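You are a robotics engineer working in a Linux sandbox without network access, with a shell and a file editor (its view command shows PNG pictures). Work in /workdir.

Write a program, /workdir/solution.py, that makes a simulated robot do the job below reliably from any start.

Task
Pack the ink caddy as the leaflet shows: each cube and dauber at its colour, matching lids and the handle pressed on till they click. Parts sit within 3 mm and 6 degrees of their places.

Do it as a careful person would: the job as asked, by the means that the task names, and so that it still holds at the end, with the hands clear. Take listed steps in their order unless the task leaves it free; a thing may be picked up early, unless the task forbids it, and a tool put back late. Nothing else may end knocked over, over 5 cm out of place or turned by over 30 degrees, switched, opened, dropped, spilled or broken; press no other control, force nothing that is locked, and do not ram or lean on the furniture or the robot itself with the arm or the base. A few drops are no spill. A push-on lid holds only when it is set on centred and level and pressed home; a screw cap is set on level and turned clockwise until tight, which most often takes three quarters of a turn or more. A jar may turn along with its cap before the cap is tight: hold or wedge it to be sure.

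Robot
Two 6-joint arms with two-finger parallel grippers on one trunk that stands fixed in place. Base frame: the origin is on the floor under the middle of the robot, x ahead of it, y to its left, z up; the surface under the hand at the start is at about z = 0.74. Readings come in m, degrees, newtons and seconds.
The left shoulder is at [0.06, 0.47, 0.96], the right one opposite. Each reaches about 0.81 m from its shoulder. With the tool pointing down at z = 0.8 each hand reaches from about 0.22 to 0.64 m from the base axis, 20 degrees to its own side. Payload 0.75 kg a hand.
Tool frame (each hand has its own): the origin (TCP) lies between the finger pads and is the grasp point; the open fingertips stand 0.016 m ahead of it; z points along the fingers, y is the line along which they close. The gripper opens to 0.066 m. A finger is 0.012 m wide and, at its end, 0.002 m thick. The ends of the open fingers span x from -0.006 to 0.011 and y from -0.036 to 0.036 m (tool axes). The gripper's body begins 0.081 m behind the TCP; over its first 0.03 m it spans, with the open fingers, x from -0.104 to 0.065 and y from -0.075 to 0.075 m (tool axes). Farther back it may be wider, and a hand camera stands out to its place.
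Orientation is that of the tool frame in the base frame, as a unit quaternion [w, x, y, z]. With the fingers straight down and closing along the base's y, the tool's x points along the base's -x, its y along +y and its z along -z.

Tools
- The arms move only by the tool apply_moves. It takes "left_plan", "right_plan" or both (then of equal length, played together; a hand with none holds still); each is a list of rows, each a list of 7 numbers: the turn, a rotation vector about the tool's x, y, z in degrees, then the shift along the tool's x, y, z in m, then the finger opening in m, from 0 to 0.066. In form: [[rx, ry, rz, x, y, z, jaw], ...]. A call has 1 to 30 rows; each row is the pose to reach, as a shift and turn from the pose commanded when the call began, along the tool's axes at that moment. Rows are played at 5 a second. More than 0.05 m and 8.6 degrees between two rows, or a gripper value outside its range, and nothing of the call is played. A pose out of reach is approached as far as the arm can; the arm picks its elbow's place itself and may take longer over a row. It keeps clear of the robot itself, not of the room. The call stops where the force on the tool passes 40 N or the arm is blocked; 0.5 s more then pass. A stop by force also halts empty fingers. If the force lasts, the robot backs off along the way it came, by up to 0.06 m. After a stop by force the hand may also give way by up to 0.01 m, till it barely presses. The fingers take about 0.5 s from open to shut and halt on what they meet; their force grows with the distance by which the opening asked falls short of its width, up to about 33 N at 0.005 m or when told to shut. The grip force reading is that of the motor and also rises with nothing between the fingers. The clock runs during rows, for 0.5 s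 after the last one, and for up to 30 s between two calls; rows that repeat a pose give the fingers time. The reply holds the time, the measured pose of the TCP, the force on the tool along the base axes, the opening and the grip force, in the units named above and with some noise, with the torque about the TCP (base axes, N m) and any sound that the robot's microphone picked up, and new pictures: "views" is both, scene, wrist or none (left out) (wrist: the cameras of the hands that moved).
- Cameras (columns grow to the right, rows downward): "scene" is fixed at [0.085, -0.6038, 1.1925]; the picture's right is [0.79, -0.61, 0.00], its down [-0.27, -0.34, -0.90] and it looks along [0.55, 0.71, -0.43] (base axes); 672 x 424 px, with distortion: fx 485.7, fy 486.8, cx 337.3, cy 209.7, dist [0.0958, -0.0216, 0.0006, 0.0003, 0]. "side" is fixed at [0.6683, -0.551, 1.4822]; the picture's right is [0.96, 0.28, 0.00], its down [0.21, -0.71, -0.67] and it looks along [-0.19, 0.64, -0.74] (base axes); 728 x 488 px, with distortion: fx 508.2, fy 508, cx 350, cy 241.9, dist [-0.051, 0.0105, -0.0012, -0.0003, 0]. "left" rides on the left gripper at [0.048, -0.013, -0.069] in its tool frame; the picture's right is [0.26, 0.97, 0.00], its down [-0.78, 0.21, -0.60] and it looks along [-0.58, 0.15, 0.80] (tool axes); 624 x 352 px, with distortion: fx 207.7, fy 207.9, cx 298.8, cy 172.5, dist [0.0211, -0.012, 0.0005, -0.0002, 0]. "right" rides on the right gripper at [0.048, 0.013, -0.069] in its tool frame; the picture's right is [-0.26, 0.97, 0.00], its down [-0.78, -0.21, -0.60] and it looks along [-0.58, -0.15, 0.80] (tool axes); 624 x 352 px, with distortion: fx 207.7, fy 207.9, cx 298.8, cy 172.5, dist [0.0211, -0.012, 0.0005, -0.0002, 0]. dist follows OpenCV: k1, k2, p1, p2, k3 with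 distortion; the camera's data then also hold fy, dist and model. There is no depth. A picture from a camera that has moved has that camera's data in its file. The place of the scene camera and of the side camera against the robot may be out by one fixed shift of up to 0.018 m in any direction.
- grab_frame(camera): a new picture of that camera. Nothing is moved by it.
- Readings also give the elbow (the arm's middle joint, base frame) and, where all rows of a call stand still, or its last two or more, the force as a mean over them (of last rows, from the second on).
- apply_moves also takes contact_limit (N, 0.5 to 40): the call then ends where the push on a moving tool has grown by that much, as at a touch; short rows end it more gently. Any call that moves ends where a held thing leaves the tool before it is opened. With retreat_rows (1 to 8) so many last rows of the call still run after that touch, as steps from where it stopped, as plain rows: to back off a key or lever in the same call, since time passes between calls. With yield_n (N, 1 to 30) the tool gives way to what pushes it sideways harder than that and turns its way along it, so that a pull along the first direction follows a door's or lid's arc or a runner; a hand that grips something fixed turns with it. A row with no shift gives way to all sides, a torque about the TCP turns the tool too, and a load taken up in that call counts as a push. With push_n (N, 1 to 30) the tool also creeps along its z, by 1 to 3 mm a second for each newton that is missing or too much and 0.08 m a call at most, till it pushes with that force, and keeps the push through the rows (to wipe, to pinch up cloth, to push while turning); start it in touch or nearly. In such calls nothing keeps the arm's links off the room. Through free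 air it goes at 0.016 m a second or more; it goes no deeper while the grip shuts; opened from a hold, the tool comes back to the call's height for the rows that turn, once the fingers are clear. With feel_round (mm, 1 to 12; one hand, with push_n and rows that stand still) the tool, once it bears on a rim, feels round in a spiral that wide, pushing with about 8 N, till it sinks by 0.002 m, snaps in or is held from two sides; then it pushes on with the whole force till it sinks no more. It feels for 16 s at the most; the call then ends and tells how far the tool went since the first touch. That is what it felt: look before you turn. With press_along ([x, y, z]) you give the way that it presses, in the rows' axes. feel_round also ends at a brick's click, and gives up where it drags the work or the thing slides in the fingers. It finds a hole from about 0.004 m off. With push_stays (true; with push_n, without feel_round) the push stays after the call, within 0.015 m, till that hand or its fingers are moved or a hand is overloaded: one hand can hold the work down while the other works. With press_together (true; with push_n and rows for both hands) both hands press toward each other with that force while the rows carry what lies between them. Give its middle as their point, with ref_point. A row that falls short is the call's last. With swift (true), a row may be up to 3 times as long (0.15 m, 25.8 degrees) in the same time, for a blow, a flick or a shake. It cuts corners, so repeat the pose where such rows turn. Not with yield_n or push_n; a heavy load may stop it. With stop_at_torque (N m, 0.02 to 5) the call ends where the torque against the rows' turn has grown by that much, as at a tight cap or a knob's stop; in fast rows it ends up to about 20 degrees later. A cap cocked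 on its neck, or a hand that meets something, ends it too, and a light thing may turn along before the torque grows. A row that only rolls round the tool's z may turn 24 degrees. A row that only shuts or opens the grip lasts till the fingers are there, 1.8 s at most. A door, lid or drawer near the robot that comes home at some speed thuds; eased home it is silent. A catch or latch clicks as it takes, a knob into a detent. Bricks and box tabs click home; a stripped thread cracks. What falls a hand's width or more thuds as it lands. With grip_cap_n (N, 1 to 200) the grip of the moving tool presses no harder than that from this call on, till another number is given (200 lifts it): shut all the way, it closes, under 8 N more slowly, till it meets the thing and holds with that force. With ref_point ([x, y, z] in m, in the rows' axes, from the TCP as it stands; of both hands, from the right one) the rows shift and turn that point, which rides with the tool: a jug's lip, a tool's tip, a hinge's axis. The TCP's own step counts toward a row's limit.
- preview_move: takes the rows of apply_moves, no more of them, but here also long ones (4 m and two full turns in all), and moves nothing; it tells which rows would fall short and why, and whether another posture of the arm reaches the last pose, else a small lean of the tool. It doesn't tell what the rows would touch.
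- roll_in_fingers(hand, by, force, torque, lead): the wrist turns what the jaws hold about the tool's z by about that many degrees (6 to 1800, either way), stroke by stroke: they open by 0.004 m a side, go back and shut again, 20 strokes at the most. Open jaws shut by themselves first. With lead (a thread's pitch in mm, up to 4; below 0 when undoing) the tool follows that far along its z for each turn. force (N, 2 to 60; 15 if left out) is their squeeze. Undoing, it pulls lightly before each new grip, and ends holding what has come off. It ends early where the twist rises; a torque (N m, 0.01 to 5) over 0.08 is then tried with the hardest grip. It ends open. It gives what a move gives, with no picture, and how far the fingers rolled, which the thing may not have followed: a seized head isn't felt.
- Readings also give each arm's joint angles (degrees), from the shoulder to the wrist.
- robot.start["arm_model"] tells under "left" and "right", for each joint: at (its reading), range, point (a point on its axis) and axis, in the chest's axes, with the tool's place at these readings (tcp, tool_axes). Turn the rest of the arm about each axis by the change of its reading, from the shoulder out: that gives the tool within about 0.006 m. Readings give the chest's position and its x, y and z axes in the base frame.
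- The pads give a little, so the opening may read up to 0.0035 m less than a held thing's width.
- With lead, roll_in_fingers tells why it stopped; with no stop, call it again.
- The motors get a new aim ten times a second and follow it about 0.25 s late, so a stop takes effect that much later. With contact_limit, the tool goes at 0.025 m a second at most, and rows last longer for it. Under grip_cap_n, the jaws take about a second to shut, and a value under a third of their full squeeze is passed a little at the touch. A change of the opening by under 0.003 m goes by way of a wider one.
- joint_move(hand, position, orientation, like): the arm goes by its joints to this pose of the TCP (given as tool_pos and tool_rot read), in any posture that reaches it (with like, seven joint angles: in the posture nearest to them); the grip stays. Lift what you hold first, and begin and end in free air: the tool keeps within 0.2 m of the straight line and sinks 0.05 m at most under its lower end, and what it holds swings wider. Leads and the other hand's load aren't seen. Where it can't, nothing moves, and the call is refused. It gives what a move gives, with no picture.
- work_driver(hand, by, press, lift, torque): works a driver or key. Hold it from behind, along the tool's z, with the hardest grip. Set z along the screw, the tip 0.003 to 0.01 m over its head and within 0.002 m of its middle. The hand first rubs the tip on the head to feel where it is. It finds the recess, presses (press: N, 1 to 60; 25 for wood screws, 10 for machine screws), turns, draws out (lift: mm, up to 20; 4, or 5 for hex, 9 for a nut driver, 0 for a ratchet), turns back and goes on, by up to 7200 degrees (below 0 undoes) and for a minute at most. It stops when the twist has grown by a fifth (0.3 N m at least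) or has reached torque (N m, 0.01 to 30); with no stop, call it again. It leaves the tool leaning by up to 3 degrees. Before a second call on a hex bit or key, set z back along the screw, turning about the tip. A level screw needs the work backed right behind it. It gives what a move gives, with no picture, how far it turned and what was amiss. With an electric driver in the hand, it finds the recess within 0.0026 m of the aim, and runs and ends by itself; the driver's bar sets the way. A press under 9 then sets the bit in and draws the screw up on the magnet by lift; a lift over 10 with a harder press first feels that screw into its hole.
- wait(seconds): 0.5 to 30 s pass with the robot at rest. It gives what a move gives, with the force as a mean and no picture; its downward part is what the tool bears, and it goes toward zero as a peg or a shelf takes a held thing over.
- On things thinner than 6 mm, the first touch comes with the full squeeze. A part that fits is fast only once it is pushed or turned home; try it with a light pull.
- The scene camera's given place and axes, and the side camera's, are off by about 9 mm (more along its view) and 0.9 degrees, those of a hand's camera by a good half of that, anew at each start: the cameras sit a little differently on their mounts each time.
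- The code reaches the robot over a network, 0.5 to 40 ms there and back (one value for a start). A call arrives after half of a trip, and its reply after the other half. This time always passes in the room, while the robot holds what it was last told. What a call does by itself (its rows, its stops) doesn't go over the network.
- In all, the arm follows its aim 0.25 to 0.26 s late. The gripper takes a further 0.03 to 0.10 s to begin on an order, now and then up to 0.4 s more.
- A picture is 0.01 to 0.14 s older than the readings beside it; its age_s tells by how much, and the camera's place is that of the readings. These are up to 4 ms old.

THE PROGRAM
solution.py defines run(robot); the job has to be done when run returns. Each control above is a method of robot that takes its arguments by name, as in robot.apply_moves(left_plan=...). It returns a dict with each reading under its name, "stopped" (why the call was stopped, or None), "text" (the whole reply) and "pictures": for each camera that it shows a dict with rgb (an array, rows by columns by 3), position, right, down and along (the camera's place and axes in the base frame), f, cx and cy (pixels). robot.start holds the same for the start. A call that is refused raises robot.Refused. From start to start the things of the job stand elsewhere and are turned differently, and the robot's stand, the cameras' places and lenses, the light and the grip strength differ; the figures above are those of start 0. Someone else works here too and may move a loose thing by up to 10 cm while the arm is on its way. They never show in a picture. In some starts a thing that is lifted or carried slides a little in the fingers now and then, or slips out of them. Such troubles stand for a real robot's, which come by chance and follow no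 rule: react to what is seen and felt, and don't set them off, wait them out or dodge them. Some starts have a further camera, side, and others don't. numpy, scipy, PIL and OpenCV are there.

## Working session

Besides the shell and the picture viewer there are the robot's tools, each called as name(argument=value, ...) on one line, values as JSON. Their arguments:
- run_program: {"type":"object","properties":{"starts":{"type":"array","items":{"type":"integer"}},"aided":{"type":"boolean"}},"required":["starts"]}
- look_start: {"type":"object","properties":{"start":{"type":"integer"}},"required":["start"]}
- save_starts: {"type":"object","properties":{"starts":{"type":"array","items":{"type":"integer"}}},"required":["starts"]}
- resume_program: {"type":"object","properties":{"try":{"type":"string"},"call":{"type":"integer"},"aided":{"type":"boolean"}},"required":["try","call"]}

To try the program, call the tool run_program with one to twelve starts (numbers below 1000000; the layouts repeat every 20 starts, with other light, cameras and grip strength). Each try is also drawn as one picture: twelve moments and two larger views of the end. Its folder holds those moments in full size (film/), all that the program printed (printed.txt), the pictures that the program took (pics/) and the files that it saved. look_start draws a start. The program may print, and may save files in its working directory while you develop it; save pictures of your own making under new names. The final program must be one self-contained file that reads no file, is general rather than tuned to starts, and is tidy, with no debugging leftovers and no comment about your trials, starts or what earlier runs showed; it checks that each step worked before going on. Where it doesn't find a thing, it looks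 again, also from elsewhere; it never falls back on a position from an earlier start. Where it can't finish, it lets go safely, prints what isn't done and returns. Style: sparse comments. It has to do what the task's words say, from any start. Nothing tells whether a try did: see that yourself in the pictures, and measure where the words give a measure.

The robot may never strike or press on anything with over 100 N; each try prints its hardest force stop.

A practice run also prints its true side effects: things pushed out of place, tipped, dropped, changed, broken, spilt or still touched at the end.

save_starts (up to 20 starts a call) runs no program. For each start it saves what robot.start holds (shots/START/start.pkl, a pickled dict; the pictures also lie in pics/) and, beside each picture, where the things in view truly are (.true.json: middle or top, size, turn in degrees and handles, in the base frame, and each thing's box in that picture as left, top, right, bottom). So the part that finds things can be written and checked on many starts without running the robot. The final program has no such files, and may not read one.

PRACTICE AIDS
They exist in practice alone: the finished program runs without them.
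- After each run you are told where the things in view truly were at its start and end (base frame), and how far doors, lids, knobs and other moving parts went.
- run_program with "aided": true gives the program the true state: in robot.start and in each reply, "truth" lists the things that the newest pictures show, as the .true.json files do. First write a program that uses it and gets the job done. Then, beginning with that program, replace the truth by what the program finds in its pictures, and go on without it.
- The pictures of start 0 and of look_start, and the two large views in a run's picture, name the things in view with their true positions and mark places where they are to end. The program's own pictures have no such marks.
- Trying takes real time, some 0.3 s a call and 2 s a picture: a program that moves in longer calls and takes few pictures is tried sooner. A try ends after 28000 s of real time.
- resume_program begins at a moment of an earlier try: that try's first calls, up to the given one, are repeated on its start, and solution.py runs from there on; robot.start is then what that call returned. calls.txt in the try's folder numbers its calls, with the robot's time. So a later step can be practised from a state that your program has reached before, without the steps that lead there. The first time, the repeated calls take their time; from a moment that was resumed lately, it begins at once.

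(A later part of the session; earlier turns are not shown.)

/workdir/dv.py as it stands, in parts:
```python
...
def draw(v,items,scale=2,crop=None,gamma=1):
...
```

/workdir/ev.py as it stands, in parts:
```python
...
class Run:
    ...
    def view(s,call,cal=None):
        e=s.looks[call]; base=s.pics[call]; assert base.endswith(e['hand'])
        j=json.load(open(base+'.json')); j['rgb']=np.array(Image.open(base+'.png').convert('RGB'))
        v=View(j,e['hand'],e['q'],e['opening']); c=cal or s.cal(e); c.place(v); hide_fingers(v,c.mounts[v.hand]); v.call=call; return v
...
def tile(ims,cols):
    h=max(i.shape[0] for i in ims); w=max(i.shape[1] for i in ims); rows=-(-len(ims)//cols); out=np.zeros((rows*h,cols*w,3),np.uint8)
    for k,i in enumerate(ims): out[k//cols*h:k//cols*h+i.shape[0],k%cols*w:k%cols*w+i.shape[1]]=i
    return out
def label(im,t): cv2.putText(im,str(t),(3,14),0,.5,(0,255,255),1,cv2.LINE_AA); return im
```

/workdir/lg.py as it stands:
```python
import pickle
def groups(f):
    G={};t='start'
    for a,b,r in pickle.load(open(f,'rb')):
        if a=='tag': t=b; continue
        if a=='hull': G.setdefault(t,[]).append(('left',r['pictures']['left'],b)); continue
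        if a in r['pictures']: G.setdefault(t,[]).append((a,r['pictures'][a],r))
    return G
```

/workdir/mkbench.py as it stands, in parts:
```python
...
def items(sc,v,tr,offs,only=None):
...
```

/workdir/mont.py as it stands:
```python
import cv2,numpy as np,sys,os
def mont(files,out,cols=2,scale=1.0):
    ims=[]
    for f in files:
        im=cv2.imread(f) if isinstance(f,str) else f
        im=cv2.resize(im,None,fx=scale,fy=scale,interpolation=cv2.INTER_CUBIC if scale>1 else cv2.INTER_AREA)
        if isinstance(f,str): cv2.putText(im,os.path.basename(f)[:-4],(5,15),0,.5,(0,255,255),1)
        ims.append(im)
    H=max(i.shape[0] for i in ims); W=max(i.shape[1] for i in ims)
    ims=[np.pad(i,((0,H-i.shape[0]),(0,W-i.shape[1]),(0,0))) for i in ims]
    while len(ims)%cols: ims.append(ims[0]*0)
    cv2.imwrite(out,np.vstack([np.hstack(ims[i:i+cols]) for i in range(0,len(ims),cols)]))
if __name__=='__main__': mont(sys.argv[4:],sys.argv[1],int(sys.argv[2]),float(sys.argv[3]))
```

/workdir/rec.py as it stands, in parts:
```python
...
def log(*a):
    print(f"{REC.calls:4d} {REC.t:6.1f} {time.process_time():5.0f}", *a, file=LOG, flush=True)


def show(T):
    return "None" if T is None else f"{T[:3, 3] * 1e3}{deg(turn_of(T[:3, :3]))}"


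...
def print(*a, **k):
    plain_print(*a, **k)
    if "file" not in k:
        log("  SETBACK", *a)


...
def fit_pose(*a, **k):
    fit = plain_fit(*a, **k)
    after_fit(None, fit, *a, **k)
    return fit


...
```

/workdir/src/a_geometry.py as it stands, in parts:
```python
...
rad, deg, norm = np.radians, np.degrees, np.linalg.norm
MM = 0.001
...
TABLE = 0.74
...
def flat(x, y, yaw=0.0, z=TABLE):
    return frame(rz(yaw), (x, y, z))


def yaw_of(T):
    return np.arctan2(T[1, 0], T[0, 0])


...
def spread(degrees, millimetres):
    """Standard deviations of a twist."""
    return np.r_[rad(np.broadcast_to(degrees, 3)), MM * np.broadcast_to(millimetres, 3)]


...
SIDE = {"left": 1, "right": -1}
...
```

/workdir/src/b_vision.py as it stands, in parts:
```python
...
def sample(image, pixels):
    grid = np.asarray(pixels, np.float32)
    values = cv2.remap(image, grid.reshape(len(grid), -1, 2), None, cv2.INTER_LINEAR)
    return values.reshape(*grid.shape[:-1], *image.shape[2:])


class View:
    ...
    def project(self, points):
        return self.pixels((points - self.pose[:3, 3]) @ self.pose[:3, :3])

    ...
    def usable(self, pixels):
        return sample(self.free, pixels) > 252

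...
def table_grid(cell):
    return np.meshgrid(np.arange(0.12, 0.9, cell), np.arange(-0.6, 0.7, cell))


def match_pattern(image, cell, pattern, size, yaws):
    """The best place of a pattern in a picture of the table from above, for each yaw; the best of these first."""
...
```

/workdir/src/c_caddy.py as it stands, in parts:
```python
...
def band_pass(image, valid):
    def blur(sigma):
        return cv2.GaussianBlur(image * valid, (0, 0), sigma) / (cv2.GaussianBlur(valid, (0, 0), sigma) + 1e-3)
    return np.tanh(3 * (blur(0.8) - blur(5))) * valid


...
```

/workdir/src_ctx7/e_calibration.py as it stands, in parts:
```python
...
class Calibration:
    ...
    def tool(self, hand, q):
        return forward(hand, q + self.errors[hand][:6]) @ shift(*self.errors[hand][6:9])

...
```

```bash
cd /workdir && cat dv.py | head -60; cat > a1.py <<'EOF'
from ev import *
r=Run('026_start39')
print([ (c,e['hand'],e['by']) for c,e in r.looks.items()][:24])
e=next(e for e in r.events if e['kind']=='advance')
cal=r.cal(e)
np.set_printoptions(precision=2,suppress=True,linewidth=200)
for h in SIDE: print(h,deg(cal.errors[h][:6]),cal.errors[h][6:9]*1e3,deg(cal.errors[h][9:12]),cal.errors[h][12:]*1e3)
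print(e['state']['mats'],e['state']['leaflet'])
for k,t in e['truth'].items(): print(k,t['centre'],t['yaw'])
EOF
OMP_NUM_THREADS=1 python a1.py
```

```text
import glob,pickle,time,sys,json
exec(''.join(open(f).read() for f in sorted(glob.glob('/workdir/src/*.py'))))
from mont import mont
from lg import groups
np.set_printoptions(precision=2,suppress=True,linewidth=170)
def toolpose(r,h):
    w,x,y,z=r[h+'_tool_rot']; return frame(Rotation.from_quat([x,y,z,w]).as_matrix(),r[h+'_tool_pos'])
def mkview(h,pic,r):
    T=toolpose(r,h); v=View(pic,h,inverse(h,T),r[h+'_width']); v.tool=T; v.pose=T@nominal_mount(h); v.hand=h; return v
def darkmask(v):
    d=(v.rgb.max(2)<62).astype(np.uint8); d=cv2.morphologyEx(d,cv2.MORPH_OPEN,np.ones((5,5)))
    n,l=cv2.connectedComponents(d); m=np.isin(l,[k for k in np.unique(l[-3:]) if k]); v.free*=1-cv2.dilate(m.astype(np.uint8),np.ones((7,7)))
def draw(v,items,scale=2,crop=None,gamma=1):
    im=cv2.resize((255*(np.clip(v.rgb,0,255)/255)**gamma).astype(np.uint8)[:,:,::-1],None,fx=scale,fy=scale,interpolation=cv2.INTER_CUBIC)
    for model,T in items:
        e=model(apply(inv(T),v.pose[:3,3]))
        if not len(e): continue
        seen,n,found,st=match_edges(v,inv(v.pose)@T,e,2); at=v.project(apply(T,e[:,:3]))
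        for p,s,f,k in zip(at,seen,found,st):
            c=(255,0,255) if not s else (0,255,0) if k>0 and norm(f-p)<.8 else (0,0,255)
            if abs(p).max()<2000: cv2.circle(im,tuple((((p+.5)*scale-.5)*16).astype(int)),16,c,-1,cv2.LINE_AA,4)
    if crop is not None: im=im[max(0,int(crop[0]*scale)):int(crop[1]*scale),max(0,int(crop[2]*scale)):int(crop[3]*scale)]
    return im.copy()
def calibrate(fingers,groups_,verbose=True):
    C=Calibration()
    for g in fingers: C.add_fingers(g[0],fit_fingers(mkview(*g),g[0]))
    for grp in groups_:
      cad=None
      for g in grp:
        v=mkview(*g); C.place(v); hide_fingers(v,C.mounts[v.hand]); t=time.time()
        f=Fit(None) if cad is None else fit_pose([v],caddy_edges,cad,spread(3,10),(10,8,6,4,3,2,2))
        if f.share<.7:
            f=seek_caddy(v)
            if cad is not None and abs(wrap(yaw_of(f.pose)-yaw_of(cad)))>1.5: f=fit_pose([v],caddy_edges,f.pose@frame(rz(np.pi)),spread(4,15),(2,2))
        if f.share<.7 or f.count<50: print('skip',f.share); continue
        if cad is None: C.add_place(f.pose)
        else:
            if verbose: print(v.hand,'pred err',twist_of(inv(cad)@f.pose)*[57,57,57,1e3,1e3,1e3],round(f.share,2),round(f.count),end=' ')
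        cad=C.add_sighting(v,f)
        if verbose: print(cad[:2,3]*1e3,deg(C.offsets[v.hand]),round(time.time()-t,2))
    return C,cad
def loadview(f):
    d,Ts=pickle.load(open(f,'rb')); v=View.__new__(View); v.__dict__.update(d); return v,Ts
def load(f):
    out=[]
    with open(f,'rb') as h:
        while True:
            try: out.append(pickle.load(h))
            except EOFError: return out
def show(T): return f"{T[:3,3]*1e3} {deg(turn_of(T[:3,:3]))}"
def around(v,p,r=45):
    x,y=v.project(np.array([p]))[0]; return (y-r,y+r,x-r,x+r)
[(8, 'left', 'behold'), (10, 'left', 'behold'), (13, 'right', 'behold'), (15, 'right', 'behold'), (17, 'right', 'behold'), (19, 'right', 'behold'), (21, 'right', 'behold'), (23, 'right', 'behold'), (25, 'right', 'behold'), (27, 'right', 'behold'), (30, 'left', 'behold'), (32, 'left', 'behold'), (34, 'left', 'behold'), (36, 'left', 'behold'), (38, 'left', 'behold'), (40, 'left', 'behold'), (60, 'left', 'draw_caddy'), (71, 'left', 'behold'), (73, 'left', 'behold'), (76, 'right', 'behold'), (78, 'right', 'behold'), (81, 'left', 'behold'), (83, 'left', 'behold'), (85, 'left', 'pick')]
left [ 1.78  0.23  0.05 -6.5   1.11  5.76] [-2.45 -1.07 -0.01] [-0.08 -0.17 -0.06] [-0.06 -0.01  0.06]
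right [ 6.42  0.34 -0.23 -4.64  2.06  2.71] [-35.06 -45.22  17.53] [ 0.91 -0.01  0.24] [-0.08 -0.    0.17]
{'left': array([[ 1.  , -0.07,  0.  ,  0.52],
       [ 0.07,  1.  ,  0.  ,  0.34],
       [ 0.  ,  0.  ,  1.  ,  0.74],
       [ 0.  ,  0.  ,  0.  ,  1.  ]]), 'right': array([[ 0.99,  0.1 ,  0.  ,  0.54],
       [-0.1 ,  0.99,  0.  , -0.2 ],
       [ 0.  ,  0.  ,  1.  ,  0.74],
       [ 0.  ,  0.  ,  0.  ,  1.  ]])} [[ 1.   -0.08  0.    0.72]
 [ 0.08  1.    0.    0.1 ]
 [ 0.    0.    1.    0.74]
 [ 0.    0.    0.    1.  ]]
weighted caddy [0.502, 0.064, 0.756] -95.0
red cube [0.459, 0.333, 0.759] -155.0
red dauber [0.573, 0.385, 0.773] 56.0
orange cube [0.524, 0.382, 0.759] 70.0
orange dauber [0.581, 0.177, 0.756] 35.0
yellow cube [0.358, 0.234, 0.75] 157.0
yellow dauber [0.598, 0.35, 0.773] -90.0
green cube [0.534, 0.258, 0.759] -90.0
green dauber [0.654, 0.238, 0.748] -86.0
blue cube [0.534, 0.33, 0.759] -90.0
blue dauber [0.767, 0.334, 0.764] 75.0
purple cube [0.463, 0.457, 0.759] -1.0
purple dauber [0.598, 0.31, 0.773] -90.0
red lid [0.521, -0.34, 0.754] -18.0
orange lid [0.468, -0.33, 0.754] 7.0
yellow lid [0.525, -0.172, 0.754] 171.0
```

```bash
cd /workdir && cat > a2.py <<'EOF'
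from ev import *
r=Run('026_start39')
np.set_printoptions(precision=2,suppress=True,linewidth=200)
ims=[]
for c in (8,10,13,15):
    v=r.view(c)
    last=flat(0.5,0.02)
    x, y = table_grid(3 * MM)
    pixels = v.project(np.stack([x, y, 0 * x + TABLE + 0.024], -1))
    image = band_pass(np.log(sample(v.rgb.min(2), pixels) + 12), np.float32(v.usable(pixels)))
    guesses = match_pattern(image, 3 * MM, caddy_pattern, 46, deg(yaw_of(last)) + np.arange(-90, 90, 5))
    fits = [fit_pose([v], caddy_edges, pose, spread(4, 15), (8, 6, 5, 4, 3, 2, 2)) for pose in guesses[:6]]
    for g,f in zip(guesses,fits): print(c,show(g),'->',show(f.pose),round(f.share,2),round(f.count))
    f=max(fits[:4],key=lambda f:f.count)
    ims.append(label(draw(v,[(caddy_edges,f.pose)],1.5,None,.8),c))
cv2.imwrite('v/a.png',tile(ims,2))
EOF
OMP_NUM_THREADS=1 python a2.py
```

```text
8 [486.  54. 740.] [ 0.  0. 85.] -> [485.99  54.25 733.37] [ 0.13  7.06 86.48] 0.86 214
8 [486.  54. 740.] [  0.   0. -90.] -> [485.99  54.26 733.38] [ -7.18   0.13 -93.31] 0.86 213
8 [486.  54. 740.] [ 0.  0. 80.] -> [486.    54.26 733.36] [ 0.12  7.05 86.49] 0.86 213
8 [486.  54. 740.] [  0.   0. -85.] -> [485.99  54.26 733.35] [ -7.16   0.16 -93.29] 0.86 213
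8 [474.  57. 740.] [ 0.  0. 75.] -> [473.36  59.86 736.2 ] [ 0.38 -2.02 74.68] 0.22 53
8 [540. 279. 740.] [ 0.  0. 10.] -> [537.7  272.76 747.14] [-0.75  0.37  9.08] 0.15 42
10 [495.  54. 740.] [  0.   0. -90.] -> [493.56  54.59 741.81] [ -6.73  -1.54 -93.05] 0.92 249
10 [495.  57. 740.] [ 0.  0. 85.] -> [493.56  54.59 741.8 ] [-1.51  6.64 86.76] 0.92 248
10 [495.  51. 740.] [  0.   0. -85.] -> [493.55  54.6  741.81] [ -6.74  -1.54 -93.05] 0.92 248
10 [495.  57. 740.] [ 0.  0. 80.] -> [493.61  57.67 742.74] [ 2.52  2.09 83.08] 0.27 74
10 [489.  45. 740.] [  0.   0. -80.] -> [489.59  45.64 739.44] [  1.87   4.01 -81.24] 0.18 47
10 [ 654. -321.  740.] [ 0.  0. 35.] -> [ 655.68 -315.44  742.88] [-0.53  0.61 35.8 ] 0.21 53
13 [486.  72. 740.] [ 0.  0. 85.] -> [486.87  75.27 736.51] [ 5.73  0.56 86.44] 0.77 220
13 [492.  75. 740.] [  0.   0. -90.] -> [486.84  75.29 736.5 ] [ -0.62   5.84 -93.43] 0.77 221
13 [489.  72. 740.] [ 0.  0. 80.] -> [486.82  75.25 736.56] [ 5.71  0.64 86.4 ] 0.77 220
13 [486.  78. 740.] [  0.   0. -85.] -> [484.27  80.29 739.93] [ -2.8    3.72 -86.27] 0.19 55
13 [480.  78. 740.] [ 0.  0. 75.] -> [487.01  75.46 736.25] [ 5.41  0.47 86.14] 0.67 192
13 [ 624. -249.  740.] [ 0.  0. 30.] -> [ 622.65 -246.71  741.34] [-1.92 -0.87 27.16] 0.15 39
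15 [504.  21. 740.] [ 0.  0. 85.] -> [496.98  17.31 747.01] [ 5.06 -2.34 85.13] 0.72 153
15 [501.  21. 740.] [ 0.  0. 80.] -> [496.98  17.31 747.02] [ 5.03 -2.35 85.1 ] 0.72 154
15 [507.  21. 740.] [  0.   0. -90.] -> [505.46  22.67 742.69] [ -1.31   6.7  -90.08] 0.24 57
15 [519. 102. 740.] [ 0.  0. 55.] -> [517.88  99.3  740.32] [-2.02  0.64 54.4 ] 0.14 42
15 [501.  24. 740.] [ 0.  0. 75.] -> [497.75  20.81 745.04] [ 0.96 -0.86 80.5 ] 0.31 68
15 [708. 612. 740.] [  0.   0. -15.] -> [706.83 610.21 744.23] [  0.59  -1.01 -13.7 ] 0.33 73
```

View /workdir/v/a.png

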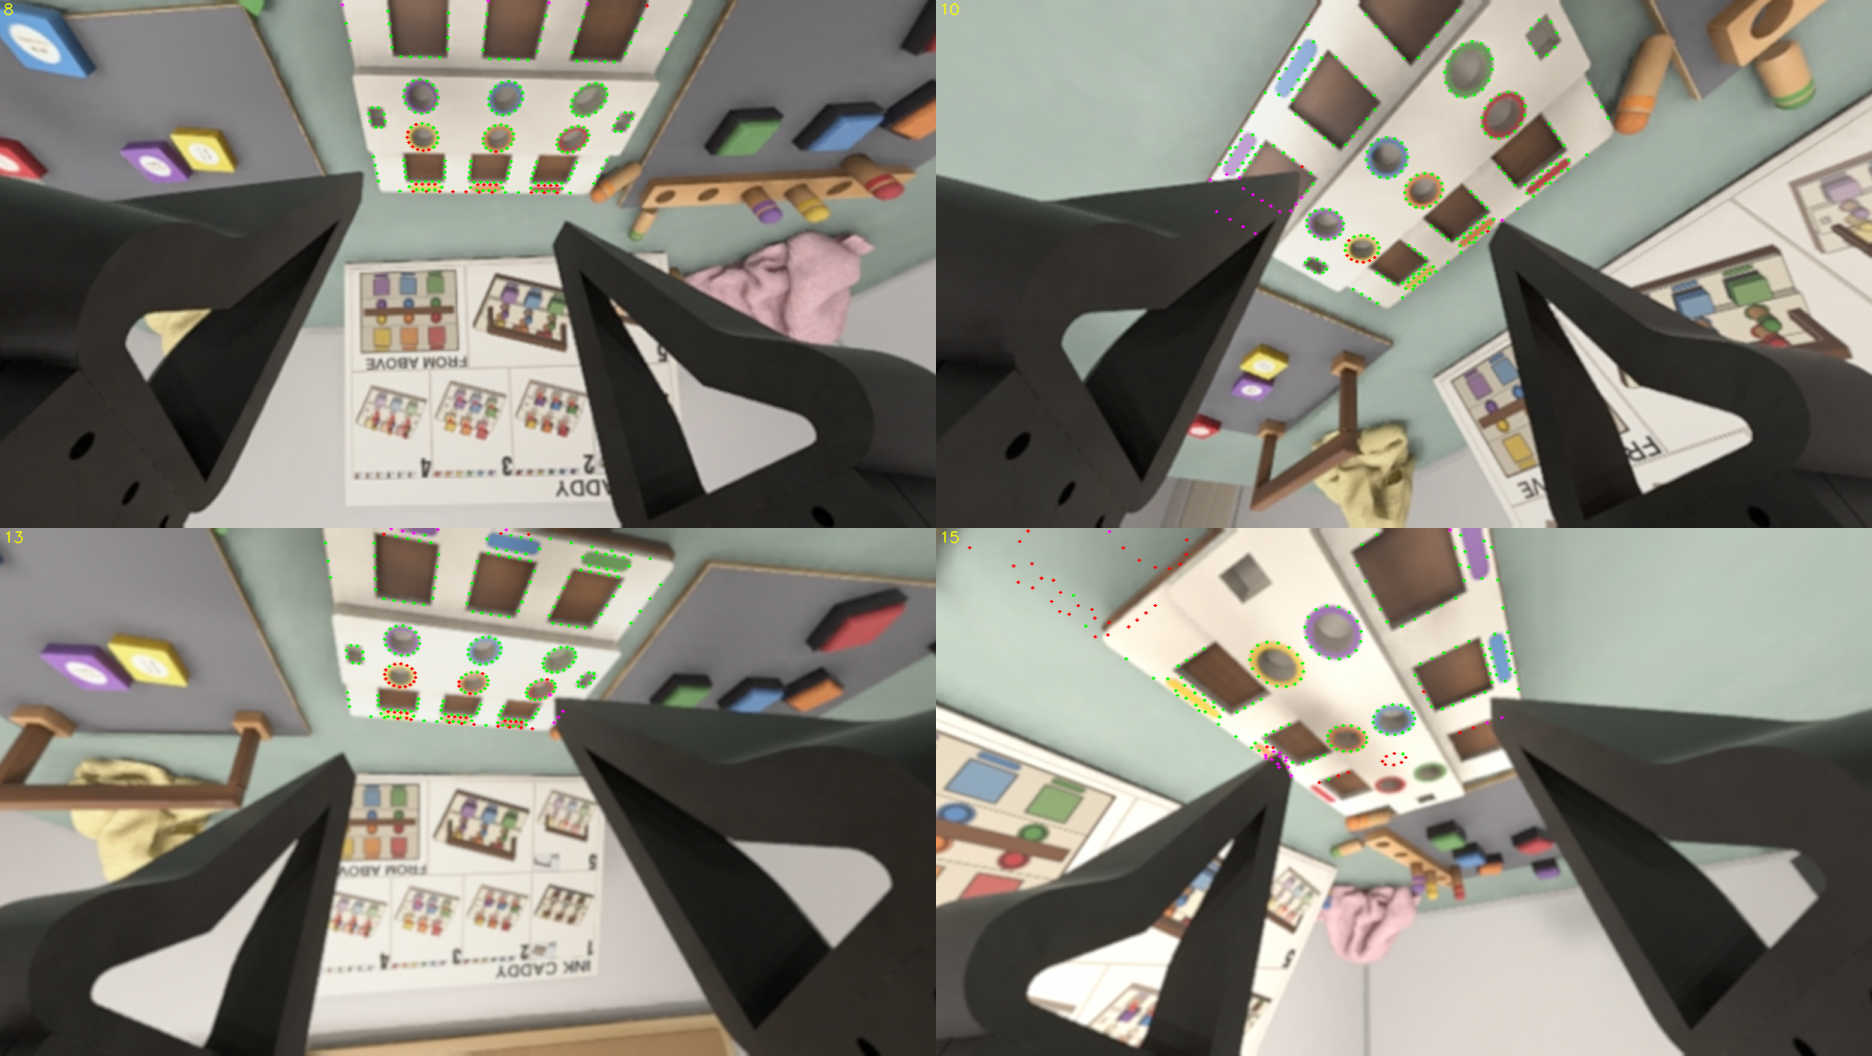

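```bash
cd /workdir && grep -n -E "SETBACK|found|advance .* dauber|solve|inspect|doubts" runs/026_start39/log.txt | cut -c1-170 | sed -n 1,90p
```

```text
6:  15   36.5     7   solve 4 rms [0.5 0.5 0.1 0.2 0.3 0.8] max [0.9 0.8 0.1 0.3 0.5 1.3]
8:  40   81.7    12   solve 5 rms [0.4 0.5 0.1 0.2 0.2 0.7] max [0.9 1.  0.1 0.3 0.5 1.2]
36:  78  213.5    82   solve 9 rms [ 0.3  0.2  0.1 15.1  0.3  0.3] max [ 0.7  0.6  0.2 44.9  0.6  0.5]
39:  83  230.8    85   found red cube [451.7 326.1 760.4] err [-7.3 -6.9  1.4] tilt 0/0
43:  87  237.7    87   SETBACK red cube, it is not as it seemed
45:  93  248.2    89   found red cube [471.3 284.5 758.2] err [-7.7 -8.5 -0.8] tilt 0/0
59: 114  286.5    94   found orange cube [517.3 373.3 760.8] err [-6.7 -8.7  1.8] tilt 0/0
74: 133  322.9    99   SETBACK yellow cube, things are not as they were last seen
122: 189  421.2   106   SETBACK purple cube, things are not as they were last seen
138: 218  463.1   112 inspect
139: 220  466.4   112   doubts ['orange lid', 'yellow lid', 'green lid', 'blue lid', 'purple lid', 'red dauber', 'orange dauber', 'yellow dauber', 'green dauber', 'blue d
143: 223  479.4   116   SETBACK red lid, things are not as they were last seen
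147: 227  492.8   120   SETBACK red lid, things are not as they were last seen
159: 248  539.9   123   SETBACK red lid, things are not as they were last seen
177: 280  603.1   133   found yellow lid [ 511.9 -173.2  755.1] err [-13.1  -1.2   1.1] tilt 0/0
190: 307  648.6   139   found green lid [398.5 -95.9 746.1] 
196: 314  658.3   139   SETBACK green lid, the fingers don't get round it
210: 356  744.6   152   found blue lid [ 420.9 -231.8  753.2] 
213: 360  758.4   153   SETBACK blue lid, things are not as they were last seen
259: 420  859.2   161 inspect
261: 422  863.1   161   doubts ['red dauber', 'orange dauber', 'yellow dauber', 'green dauber', 'blue dauber', 'purple dauber']
262: 422  863.1   161 advance red dauber 1 caddy [313.2  36.9]
263: 467  965.6   171   SETBACK red dauber, no arm can look there
264: 469  969.0   171 advance red dauber 2 caddy [313.2  36.9]
265: 510 1066.0   183   SETBACK red dauber, no arm can look there
266: 512 1069.3   183 advance red dauber 3 caddy [313.2  36.9]
267: 562 1189.0   200   SETBACK red dauber, no arm can look there
268: 564 1192.4   200 advance red dauber 4 caddy [313.2  36.9]
269: 606 1294.0   213   SETBACK red dauber, no arm can look there
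270: 608 1297.4   213 advance orange dauber 1 caddy [313.2  36.9]
271: 662 1432.7   234   found orange dauber [578.4 167.2 748. ] err [-10.6  -9.8   0. ] tilt 90/90
279: 678 1467.2   239 advance orange dauber 2 caddy [313.2  36.9]
287: 694 1500.8   245 advance orange dauber 3 caddy [313.2  36.9]
300: 712 1532.0   249 advance yellow dauber 1 caddy [311.3  34.3]
301: 745 1617.2   261   SETBACK yellow dauber, no arm can look there
302: 747 1620.7   261 advance yellow dauber 2 caddy [311.3  34.3]
303: 785 1713.3   275   SETBACK yellow dauber, no arm can look there
304: 787 1717.2   275 advance yellow dauber 3 caddy [311.3  34.3]
305: 843 1850.9   298   found yellow dauber [590.6 343.6 772.8] err [-7.4 -6.4 -0.2] tilt 0/0
351: 851 1865.7   301   SETBACK 039, in outer
```

```bash
cd /workdir && for s in 20 22 24 25 26 28 29 30 32 34 37; do echo "== $s"; grep -E "SETBACK|STOP [^N]|REFUSED" runs/026_start$s/log.txt | cut -c1-200; done
```

```text
== 20
 533 1093.6   172   SETBACK The caddy is packed.
== 22
 345  709.6   120   SETBACK orange dauber, the fingers don't get round it
 354  726.4   126   SETBACK orange dauber, the fingers don't get round it
 363  742.2   132   SETBACK orange dauber, the fingers don't get round it
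 453  931.4   159   SETBACK green dauber, it is not to be seen
 553 1151.1   190   SETBACK purple dauber, things are not as they were last seen
 651 1343.2   212    HEARD None STOP stopped in row 14 (left hand): the arm was blocked (hand on the other arm); the commanded pose is now the measured one
 652 1343.9   212   SETBACK the left arm was stopped: stopped in row 14 (left hand): the arm was blocked (hand on the other arm); the commanded pose is now the measured one
 665 1382.6   215   SETBACK The caddy is packed.
== 24
  60  166.9    70   SETBACK red cube, the caddy is not where it was
 521 1032.0   144   SETBACK The caddy is packed.
== 25
 297  608.5   106   SETBACK red dauber, things are not as they were last seen
 488  989.0   152   SETBACK The caddy is packed.
== 26
 264  548.6   101   SETBACK blue lid, things are not as they were last seen
 287  602.6   111   SETBACK blue lid, things are not as they were last seen
 312  659.4   118   SETBACK purple lid, it is not as it seemed
 545 1134.8   160   SETBACK The caddy is packed.
== 28
 100  259.6    81   SETBACK orange cube, it is not as it seemed
 569 1155.5   156   SETBACK The caddy is packed.
== 29
 554 1096.3   151    HEARD None STOP stopped in row 15 (left hand): the arm was blocked (hand on the other arm); the commanded pose is now the measured one
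 555 1096.3   151 REFUSED joint_move it found no way there; nothing moved
 555 1096.3   151   SETBACK the left arm was stopped: stopped in row 15 (left hand): the arm was blocked (hand on the other arm); the commanded pose is now the measured one
 568 1134.2   153   SETBACK The caddy is packed.
== 30
 541 1071.6   155    HEARD None STOP stopped in row 11 (right hand): the force on the tool passed its limit at 40 N (the readings are from after the stop) (hand on the other arm); the commanded pose i
 542 1071.6   155 REFUSED joint_move it found no way there; nothing moved
 542 1071.6   155   SETBACK the right arm was stopped: stopped in row 11 (right hand): the force on the tool passed its limit at 40 N (the readings are from after the stop) (hand on the other arm); th
 549 1079.9   156    HEARD None STOP stopped in row 7 (left hand): the force on the tool passed its limit at 40 N (the readings are from after the stop) (hand on the other arm); the commanded pose is 
 550 1080.7   156   SETBACK the right arm was stopped: stopped in row 7 (left hand): the force on the tool passed its limit at 40 N (the readings are from after the stop) (hand on the other arm); the 
 557 1089.7   157    HEARD None STOP stopped in row 2 (right hand): the force on the tool passed its limit at 40 N (the readings are from after the stop) (hand on the other arm); the commanded pose is
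 558 1090.5   157   SETBACK the right arm was stopped: stopped in row 2 (right hand): the force on the tool passed its limit at 40 N (the readings are from after the stop) (hand on the other arm); the
 562 1104.1   157   SETBACK The caddy is packed.
== 32
 312  625.2   100   SETBACK blue lid, things are not as they were last seen
 402  784.0   116   SETBACK yellow dauber, the fingers don't get round it
 515  995.6   136   SETBACK The caddy is packed.
== 34
 471  927.8   136    HEARD None STOP stopped in row 13 (left hand): the force on the tool passed its limit at 40 N (the readings are from after the stop); the commanded pose is now the measured one
 472  928.5   136   SETBACK the left arm was stopped: stopped in row 13 (left hand): the force on the tool passed its limit at 40 N (the readings are from after the stop); the commanded pose is now th
 485  967.6   138   SETBACK The caddy is packed.
== 37
 293  603.7   106   SETBACK yellow lid, the fingers don't get round it
 568 1116.8   158   SETBACK The caddy is packed.
```

```bash
cd /workdir && for s in 22 29 30 34; do echo "== $s"; grep -A40 "advance handle" runs/026_start$s/log.txt | tail -32 | cut -c1-150; done
```

```text
== 22
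 647 1334.8   212    HEARD snap STOP None
 647 1334.8   212     work [-1.1  0.2 -1.8][ 0.1  0.1 -0.1] [5.2, 6.7, 10.0]
 650 1339.7   212     packed handle 
 650 1339.7   212 inspect
 651 1343.2   212    HEARD None STOP stopped in row 14 (left hand): the arm was blocked (hand on the other arm); the commanded pose is now the measure
 652 1343.9   212   SETBACK the left arm was stopped: stopped in row 14 (left hand): the arm was blocked (hand on the other arm); the commanded pose i
 654 1347.0   212 inspect
 657 1356.2   213     not seated red lid None
 657 1356.2   213     not seated orange lid None
 657 1356.2   213     not seated yellow lid None
 657 1356.2   213     seatfit red dauber 0.00 [0. 0. 0.][ 0.  0. -0.]
 657 1356.2   213     not seated red dauber None
 657 1356.2   213     seatfit orange dauber 0.00 [0. 0. 0.][ 0.  0. -0.]
 657 1356.2   213     not seated orange dauber None
 657 1356.2   213     seatfit yellow dauber 0.00 [0. 0. 0.][ 0.  0. -0.]
 657 1356.2   213     not seated yellow dauber None
 657 1356.2   213     not seated green dauber False
 659 1360.5   214     seatfit red dauber 0.00 [0. 0. 0.][ 0.  0. -0.]
 659 1360.5   214     not seated red dauber None
 659 1360.5   214     seatfit orange dauber 0.00 [0. 0. 0.][ 0.  0. -0.]
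 659 1360.5   214     not seated orange dauber None
 659 1360.5   214     seatfit yellow dauber 0.00 [0. 0. 0.][ 0.  0. -0.]
 659 1360.5   214     not seated yellow dauber None
 662 1372.8   214     seatfit red dauber 0.00 [0. 0. 0.][-0.  0. -0.]
 662 1372.8   214     not seated red dauber None
 662 1372.8   214     seatfit orange dauber 0.00 [0. 0. 0.][-0.  0. -0.]
 662 1372.8   214     not seated orange dauber None
 662 1372.8   214     seatfit yellow dauber 0.00 [0. 0. 0.][-0.  0. -0.]
 662 1372.8   214     not seated yellow dauber None
 664 1376.6   214     not seated red dauber None
 664 1376.6   214     not seated orange dauber None
 664 1376.6   215     not seated yellow dauber None
== 29
 550 1088.7   151    HEARD snap STOP None
 550 1088.7   151     work [-0.3  0.1 -2. ][0.2 0.1 0. ] [5.2, 6.0, 15.0]
 553 1092.7   151     packed handle 
 553 1092.7   151 inspect
 554 1096.3   151    HEARD None STOP stopped in row 15 (left hand): the arm was blocked (hand on the other arm); the commanded pose is now the measure
 555 1096.3   151 REFUSED joint_move it found no way there; nothing moved
 555 1096.3   151   SETBACK the left arm was stopped: stopped in row 15 (left hand): the arm was blocked (hand on the other arm); the commanded pose i
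 557 1099.6   151 inspect
 560 1107.7   151     not seated red lid None
 560 1107.7   151     not seated orange lid None
 560 1107.7   151     not seated yellow lid None
 560 1107.7   151     not seated purple lid None
 560 1107.7   151     seatfit red dauber 0.00 [0. 0. 0.][-0.  0. -0.]
 560 1107.7   151     not seated red dauber None
 560 1107.7   151     seatfit orange dauber 0.00 [0. 0. 0.][-0.  0. -0.]
 560 1107.7   151     not seated orange dauber None
 560 1107.7   151     seatfit yellow dauber 0.00 [0. 0. 0.][-0.  0. -0.]
 560 1107.7   151     not seated yellow dauber None
 562 1112.2   152     not seated purple lid None
 562 1112.2   152     seatfit red dauber 0.00 [0. 0. 0.][ 0.  0. -0.]
 562 1112.2   152     not seated red dauber None
 562 1112.2   152     seatfit orange dauber 0.00 [0. 0. 0.][ 0.  0. -0.]
 562 1112.2   152     not seated orange dauber None
 562 1112.2   152     seatfit yellow dauber 0.00 [0. 0. 0.][ 0.  0. -0.]
 562 1112.2   152     not seated yellow dauber None
 565 1124.5   153     seatfit red dauber 0.00 [0. 0. 0.][-0.  0. -0.]
 565 1124.5   153     not seated red dauber None
 565 1124.5   153     seatfit orange dauber 0.00 [0. 0. 0.][-0.  0. -0.]
 565 1124.5   153     not seated orange dauber None
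 565 1124.5   153     seatfit yellow dauber 0.00 [0. 0. 0.][-0.  0. -0.]
 565 1124.5   153     not seated yellow dauber None
 567 1128.4   153     seatfit red dauber 0.00 [-0.1 -0.6 -0.1][ 0.6 -0.1 -0. ]
== 30
 529 1051.2   153     fit follow_caddy 0.88 90 [-2.3  3.3 -1.2][ 0.  -0.  -0.2]
 529 1051.2   153     fit follow_caddy 0.92 53 [ 1.9 -2.8  0.5][ 0.6 -0.3  0.1]
 529 1051.2   154     held 0.67 [-0.9  0.1 -1.3][-0.   0.   0.1]
 533 1056.2   154     settled [1.6 0.7 1.8]
 534 1058.0   154     work [-0.9  1.2  7.1][0.3 0.3 0.1] [1.1, 1.5, 3.4]
 535 1060.5   154    HEARD snap STOP None
 535 1060.5   154     work [-0.4  1.1 -1.6][0.5 0.1 0.1] [3.9, 6.0, 14.7]
 538 1064.5   154     packed handle 
 538 1064.5   154 inspect
 541 1071.6   155    HEARD None STOP stopped in row 11 (right hand): the force on the tool passed its limit at 40 N (the readings are from after the s
 542 1071.6   155 REFUSED joint_move it found no way there; nothing moved
 542 1071.6   155   SETBACK the right arm was stopped: stopped in row 11 (right hand): the force on the tool passed its limit at 40 N (the readings ar
 544 1074.7   155 inspect
 547 1076.6   155     not seated red lid None
 547 1076.6   155     seatfit yellow dauber 0.00 [0. 0. 0.][ 0.  0. -0.]
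 547 1076.6   155     not seated yellow dauber None
 547 1076.6   155     not seated green dauber None
 547 1076.6   155     not seated blue dauber None
 547 1076.6   155     not seated purple dauber None
 549 1079.9   156    HEARD None STOP stopped in row 7 (left hand): the force on the tool passed its limit at 40 N (the readings are from after the sto
 550 1080.7   156   SETBACK the right arm was stopped: stopped in row 7 (left hand): the force on the tool passed its limit at 40 N (the readings are 
 552 1083.7   156 inspect
 555 1087.4   156     seatfit red lid 0.00 [0. 0. 0.][-0. -0.  0.]
 555 1087.4   156     not seated red lid None
 555 1087.4   156     not seated green dauber None
 555 1087.4   156     not seated blue dauber None
 555 1087.4   156     seatfit purple dauber 0.00 [0. 0. 0.][-0. -0.  0.]
 555 1087.4   156     not seated purple dauber None
 557 1089.7   157    HEARD None STOP stopped in row 2 (right hand): the force on the tool passed its limit at 40 N (the readings are from after the st
 558 1090.5   157   SETBACK the right arm was stopped: stopped in row 2 (right hand): the force on the tool passed its limit at 40 N (the readings are
 562 1104.1   157   SETBACK The caddy is packed.
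 562 1104.1   157 end
== 34
 466  917.1   136     work [-2.   0.3  6.9][-0.   0.5  0.1] [1.6, 4.0, 3.7]
 467  919.5   136    HEARD snap STOP None
 467  919.5   136     work [-0.7 -0.   0.9][ 0.  -0.1  0.1] [4.1, 5.6, 12.7]
 470  924.4   136     packed handle 
 470  924.4   136 inspect
 471  927.8   136    HEARD None STOP stopped in row 13 (left hand): the force on the tool passed its limit at 40 N (the readings are from after the st
 472  928.5   136   SETBACK the left arm was stopped: stopped in row 13 (left hand): the force on the tool passed its limit at 40 N (the readings are 
 474  931.6   136 inspect
 477  941.0   136     not seated red lid None
 477  941.0   136     not seated orange lid None
 477  941.0   136     not seated yellow lid None
 477  941.0   137     seatfit red dauber 0.00 [0. 0. 0.][ 0. -0.  0.]
 477  941.0   137     not seated red dauber None
 477  941.0   137     seatfit orange dauber 0.00 [0. 0. 0.][ 0. -0.  0.]
 477  941.0   137     not seated orange dauber None
 477  941.0   137     seatfit yellow dauber 0.00 [0. 0. 0.][ 0. -0.  0.]
 477  941.0   137     not seated yellow dauber None
 479  945.5   137     seatfit red dauber 0.00 [0. 0. 0.][-0.  0.  0.]
 479  945.5   137     not seated red dauber None
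 479  945.5   137     seatfit orange dauber 0.00 [0. 0. 0.][-0.  0.  0.]
 479  945.5   137     not seated orange dauber None
 479  945.5   137     seatfit yellow dauber 0.00 [0. 0. 0.][-0.  0.  0.]
 479  945.5   137     not seated yellow dauber None
 482  958.0   138     seatfit red dauber 0.00 [0. 0. 0.][-0. -0.  0.]
 482  958.0   138     not seated red dauber None
 482  958.0   138     seatfit orange dauber 0.00 [0. 0. 0.][-0. -0.  0.]
 482  958.0   138     not seated orange dauber None
 482  958.0   138     seatfit yellow dauber 0.00 [0. 0. 0.][-0. -0.  0.]
 482  958.0   138     not seated yellow dauber None
 484  961.7   138     not seated red dauber None
 484  961.7   138     not seated orange dauber None
 484  961.7   138     not seated yellow dauber None
```

```bash
cd /workdir && sed -n '530,565p' runs/026_start30/calls.txt | cut -c1-200; cat runs/026_start30/printed.txt | cut -c1-300 | tail -20; ls runs/026_start30/film; cat > a3.py <<'EOF'
from ev import *
np.set_printoptions(precision=0,suppress=True,linewidth=200)
for f,c0 in (('026_start30',520),('026_start22',635),('026_start29',540),('026_start34',455),('026_start20',500)):
    r=Run(f); print(f)
    for e in r.events:
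        if e['call']>=c0:
            cal=r.cal(e); s=''
            for h in SIDE:
                q=e['state']['arms'][h]['q']; T=cal.tool(h,q); s+=f" {h} {T[:3,3]*1e3} z{T[:3,2]*100} q{deg(q)}"
            print(e['call'],e['kind'],e.get('hand'),e.get('by'),s)
EOF
OMP_NUM_THREADS=1 python a3.py | head -50
```

```text
530 1053.4 s apply_moves
531 1054.4 s apply_moves
532 1055.3 s apply_moves
533 1056.2 s apply_moves
534 1058.0 s apply_moves
535 1060.5 s apply_moves
536 1061.6 s apply_moves
537 1062.8 s apply_moves
538 1064.5 s apply_moves
539 1067.6 s apply_moves
540 1068.9 s apply_moves
541 1071.6 s apply_moves
542 1072.8 s apply_moves
543 1074.7 s apply_moves
544 1075.7 s apply_moves
545 1076.6 s apply_moves
546 1076.6 s grab_frame
547 1078.1 s apply_moves
548 1079.9 s apply_moves
549 1080.7 s joint_move
550 1081.8 s apply_moves
551 1083.7 s apply_moves
552 1084.8 s apply_moves
553 1087.4 s apply_moves
554 1087.4 s grab_frame
555 1088.8 s apply_moves
556 1089.7 s apply_moves
557 1090.5 s joint_move
558 1091.6 s apply_moves
559 1093.5 s apply_moves
560 1099.1 s apply_moves
561 1104.1 s apply_moves
the right arm was stopped: stopped in row 11 (right hand): the force on the tool passed its limit at 40 N (the readings are from after the stop) (hand on the other arm); the commanded pose is now the measured one
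the right arm was stopped: stopped in row 7 (left hand): the force on the tool passed its limit at 40 N (the readings are from after the stop) (hand on the other arm); the commanded pose is now the measured one
the right arm was stopped: stopped in row 2 (right hand): the force on the tool passed its limit at 40 N (the readings are from after the stop) (hand on the other arm); the commanded pose is now the measured one
The caddy is packed.
00_0s.png
01_47s.png
02_92s.png
03_123s.png
04_181s.png
05_259s.png
06_358s.png
07_501s.png
08_688s.png
09_810s.png
10_951s.png
11_1104s.png
026_start30
520 look right pick  left [330. 399. 980.] z[  -0.   -1. -100.] q[ 14. -13. 120.   2.  76.  14.] right [ 598. -277.  861.] z[ -0.  26. -97.] q[ 14.  48.  55.  19.  74. -78.]
528 look right hover  left [210. -31. 893.] z[ 62.  11. -77.] q[ 87.  41.  69. -39.  82. 109.] right [330. -10. 881.] z[ -9.  24. -97.] q[ 54.  34.  76.  18.  62. -60.]
529 look left hover  left [210. -31. 893.] z[ 62.  11. -77.] q[ 87.  41.  69. -39.  82. 109.] right [330. -10. 881.] z[ -9.  24. -97.] q[ 54.  34.  76.  18.  62. -60.]
547 look right behold  left [341.  74. 950.] z[ 42.  31. -85.] q[ 66.  31.  72. -29.  88.  84.] right [373. -54. 937.] z[  -1.    7. -100.] q[ 51.  32.  66.   6.  78. -30.]
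555 look right behold  left [342.  59. 977.] z[ 34.  22. -91.] q[ 64.  31.  65. -23.  90.  80.] right [384. -60. 953.] z[   1.    2. -100.] q[ 51.  34.  61.   4.  84. -14.]
026_start22
635 look right pick  left [329. 400. 979.] z[  -0.    0. -100.] q[ 15. -13. 120.   1.  73.  15.] right [ 612. -228.  864.] z[ -1.  38. -93.] q[ 17.  55.  42.  20.  79. -77.]
643 look right hover  left [216. -10. 896.] z[ 63.  11. -77.] q[ 87.  37.  76. -40.  77. 109.] right [331.   6. 882.] z[ -4.  39. -92.] q[ 55.  32.  81.  17.  52. -49.]
644 look left hover  left [216. -10. 896.] z[ 63.  11. -77.] q[ 87.  37.  76. -40.  77. 109.] right [331.   6. 882.] z[ -4.  39. -92.] q[ 55.  32.  81.  17.  52. -49.]
657 look right behold  left [331. 400. 980.] z[   0.    0. -100.] q[ 15. -13. 119.   1.  73.  15.] right [316.  -4. 914.] z[   3.    5. -100.] q[62. 36. 65. -2. 77. 30.]
659 look right behold  left [331. 400. 980.] z[   0.    0. -100.] q[ 15. -13. 119.   1.  73.  15.] right [330. -15. 917.] z[  -0.    8. -100.] q[ 59.  35.  67.   1.  76. -25.]
662 look left behold  left [321.  16. 921.] z[  -0.   -0. -100.] q[60. 37. 62.  1. 81. 26.] right [ 300. -400.  977.] z[  -1.   -3. -100.] q[ 18. -18. 125.  -3.  74.  19.]
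664 look left behold  left [332.  21. 920.] z[   0.    0. -100.] q[ 59.  37.  61.   1.  82. -26.] right [ 300. -400.  977.] z[  -1.   -3. -100.] q[ 18. -18. 125.  -3.  74.  19.]
026_start29
543 look right hover  left [210.  37. 896.] z[ 64.   0. -77.] q[ 88.  25.  97. -48.  63. 105.] right [330.  38. 882.] z[ -3.  25. -97.] q[ 59.  41.  63.  10.  64. -40.]
544 look left hover  left [210.  37. 896.] z[ 64.   0. -77.] q[ 88.  25.  97. -48.  63. 105.] right [330.  38. 882.] z[ -3.  25. -97.] q[ 59.  41.  63.  10.  64. -40.]
560 look right behold  left [337. 399. 985.] z[  -3.    0. -100.] q[ 15. -11. 117.  -2.  75.   7.] right [317.  25. 912.] z[   4.    4. -100.] q[63. 43. 53. -1. 81. 28.]
562 look right behold  left [337. 399. 985.] z[  -3.    0. -100.] q[ 15. -11. 117.  -2.  75.   7.] right [329.  12. 917.] z[  -0.    9. -100.] q[ 60.  40.  57.   3.  78. -27.]
565 look left behold  left [308.  48. 929.] z[  -1.   -1. -100.] q[60. 29. 74. -2. 76. 20.] right [ 291. -399.  978.] z[  -0.   -2. -100.] q[ 18. -20. 126.  -1.  73.  18.]
567 look left behold  left [324.  46. 923.] z[  -0.   -0. -100.] q[ 59.  31.  72.  -2.  77. -30.] right [ 291. -399.  978.] z[  -0.   -2. -100.] q[ 18. -20. 126.  -1.  73.  18.]
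026_start34
460 look right hover  left [211.   4. 895.] z[ 63.  11. -77.] q[ 87.  34.  81. -43.  76. 115.] right [327.  25. 879.] z[ -5.  26. -96.] q[ 58.  39.  68.  11.  62. -46.]
461 look left hover  left [211.   4. 895.] z[ 63.  11. -77.] q[ 87.  34.  81. -43.  76. 115.] right [327.  25. 879.] z[ -5.  26. -96.] q[ 58.  39.  68.  11.  62. -46.]
477 look right behold  left [330. 399. 979.] z[   0.    1. -100.] q[ 15. -13. 119.  -2.  74.  18.] right [317.  11. 918.] z[   7.    6. -100.] q[63. 38. 60. -2. 76. 28.]
479 look right behold  left [330. 399. 979.] z[   0.    1. -100.] q[ 15. -13. 119.  -2.  74.  18.] right [328.  -1. 917.] z[  -0.    8. -100.] q[ 60.  38.  62.   2.  77. -27.]
482 look left behold  left [323.  31. 921.] z[  -0.   -0. -100.] q[59. 34. 66. -1. 80. 28.] right [ 319. -400.  979.] z[   1.   -1. -100.] q[ 16. -15. 122.  -1.  72.  17.]
484 look left behold  left [329.  36. 922.] z[   1.   -1. -100.] q[ 59.  33.  67.  -1.  79. -22.] right [ 319. -400.  979.] z[   1.   -1. -100.] q[ 16. -15. 122.  -1.  72.  17.]
026_start20
500 look right transfer  left [331. 400. 981.] z[   0.   -0. -100.] q[ 16. -12. 119.  -4.  74.  14.] right [316. -30. 853.] z[ 37.  13. -92.] q[ 66.  29.  93. -24.  46.  66.]
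502 look right behold  left [331. 400. 981.] z[   0.   -0. -100.] q[ 16. -12. 119.  -4.  74.  14.] right [308.  12. 918.] z[   7.    5. -100.] q[63. 38. 61. -2. 79. 30.]
502 advance None None  left [331. 400. 981.] z[   0.   -0. -100.] q[ 16. -12. 119.  -4.  74.  14.] right [308.  12. 918.] z[   7.    5. -100.] q[63. 38. 61. -2. 79. 30.]
504 look right pick  left [331. 400. 981.] z[   0.   -0. -100.] q[ 16. -12. 119.  -4.  74.  14.] right [ 602. -228.  908.] z[ -0.  25. -97.] q[ 19.  53.  36.  14.  89. -68.]
506 look right pick  left [331. 400. 981.] z[   0.   -0. -100.] q[ 16. -12. 119.  -4.  74.  14.] right [ 605. -222.  862.] z[ -1.  26. -97.] q[ 20.  56.  39.  15.  83. -70.]
514 look right hover  left [208.  28. 894.] z[ 63.  -0. -77.] q[ 89.  27.  94. -48.  65. 108.] right [327.  28. 879.] z[ -2.  26. -97.] q[ 58.  39.  67.  10.  64. -36.]
515 look left hover  left [208.  28. 894.] z[ 63.  -0. -77.] q[ 89.  27.  94. -48.  65. 108.] right [327.  28. 879.] z[ -2.  26. -97.] q[ 58.  39.  67.  10.  64. -36.]
525 look right behold  left [330. 400. 980.] z[  -0.    0. -100.] q[ 16. -12. 119.  -4.  74.  14.] right [309.  12. 921.] z[   7.    6. -100.] q[63. 37. 61. -2. 79. 30.]
527 look right behold  left [330. 400. 980.] z[  -0.    0. -100.] q[ 16. -12. 119.  -4.  74.  14.] right [325.   1. 914.] z[  -0.    8. -100.] q[ 59.  38.  61.   3.  79. -24.]
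530 look left behold  left [319.  34. 920.] z[  -0.   -0. -100.] q[61. 34. 68. -4. 79. 25.] right [ 331. -400.  980.] z[   0.   -0. -100.] q[ 14. -13. 120.   0.  75.  18.]
532 look left behold  left [328.  38. 920.] z[   0.    0. -100.] q[ 60.  34.  68.  -4.  79. -26.] right [ 331. -400.  980.] z[   0.   -0. -100.] q[ 14. -13. 120.   0.  75.  18.]
```

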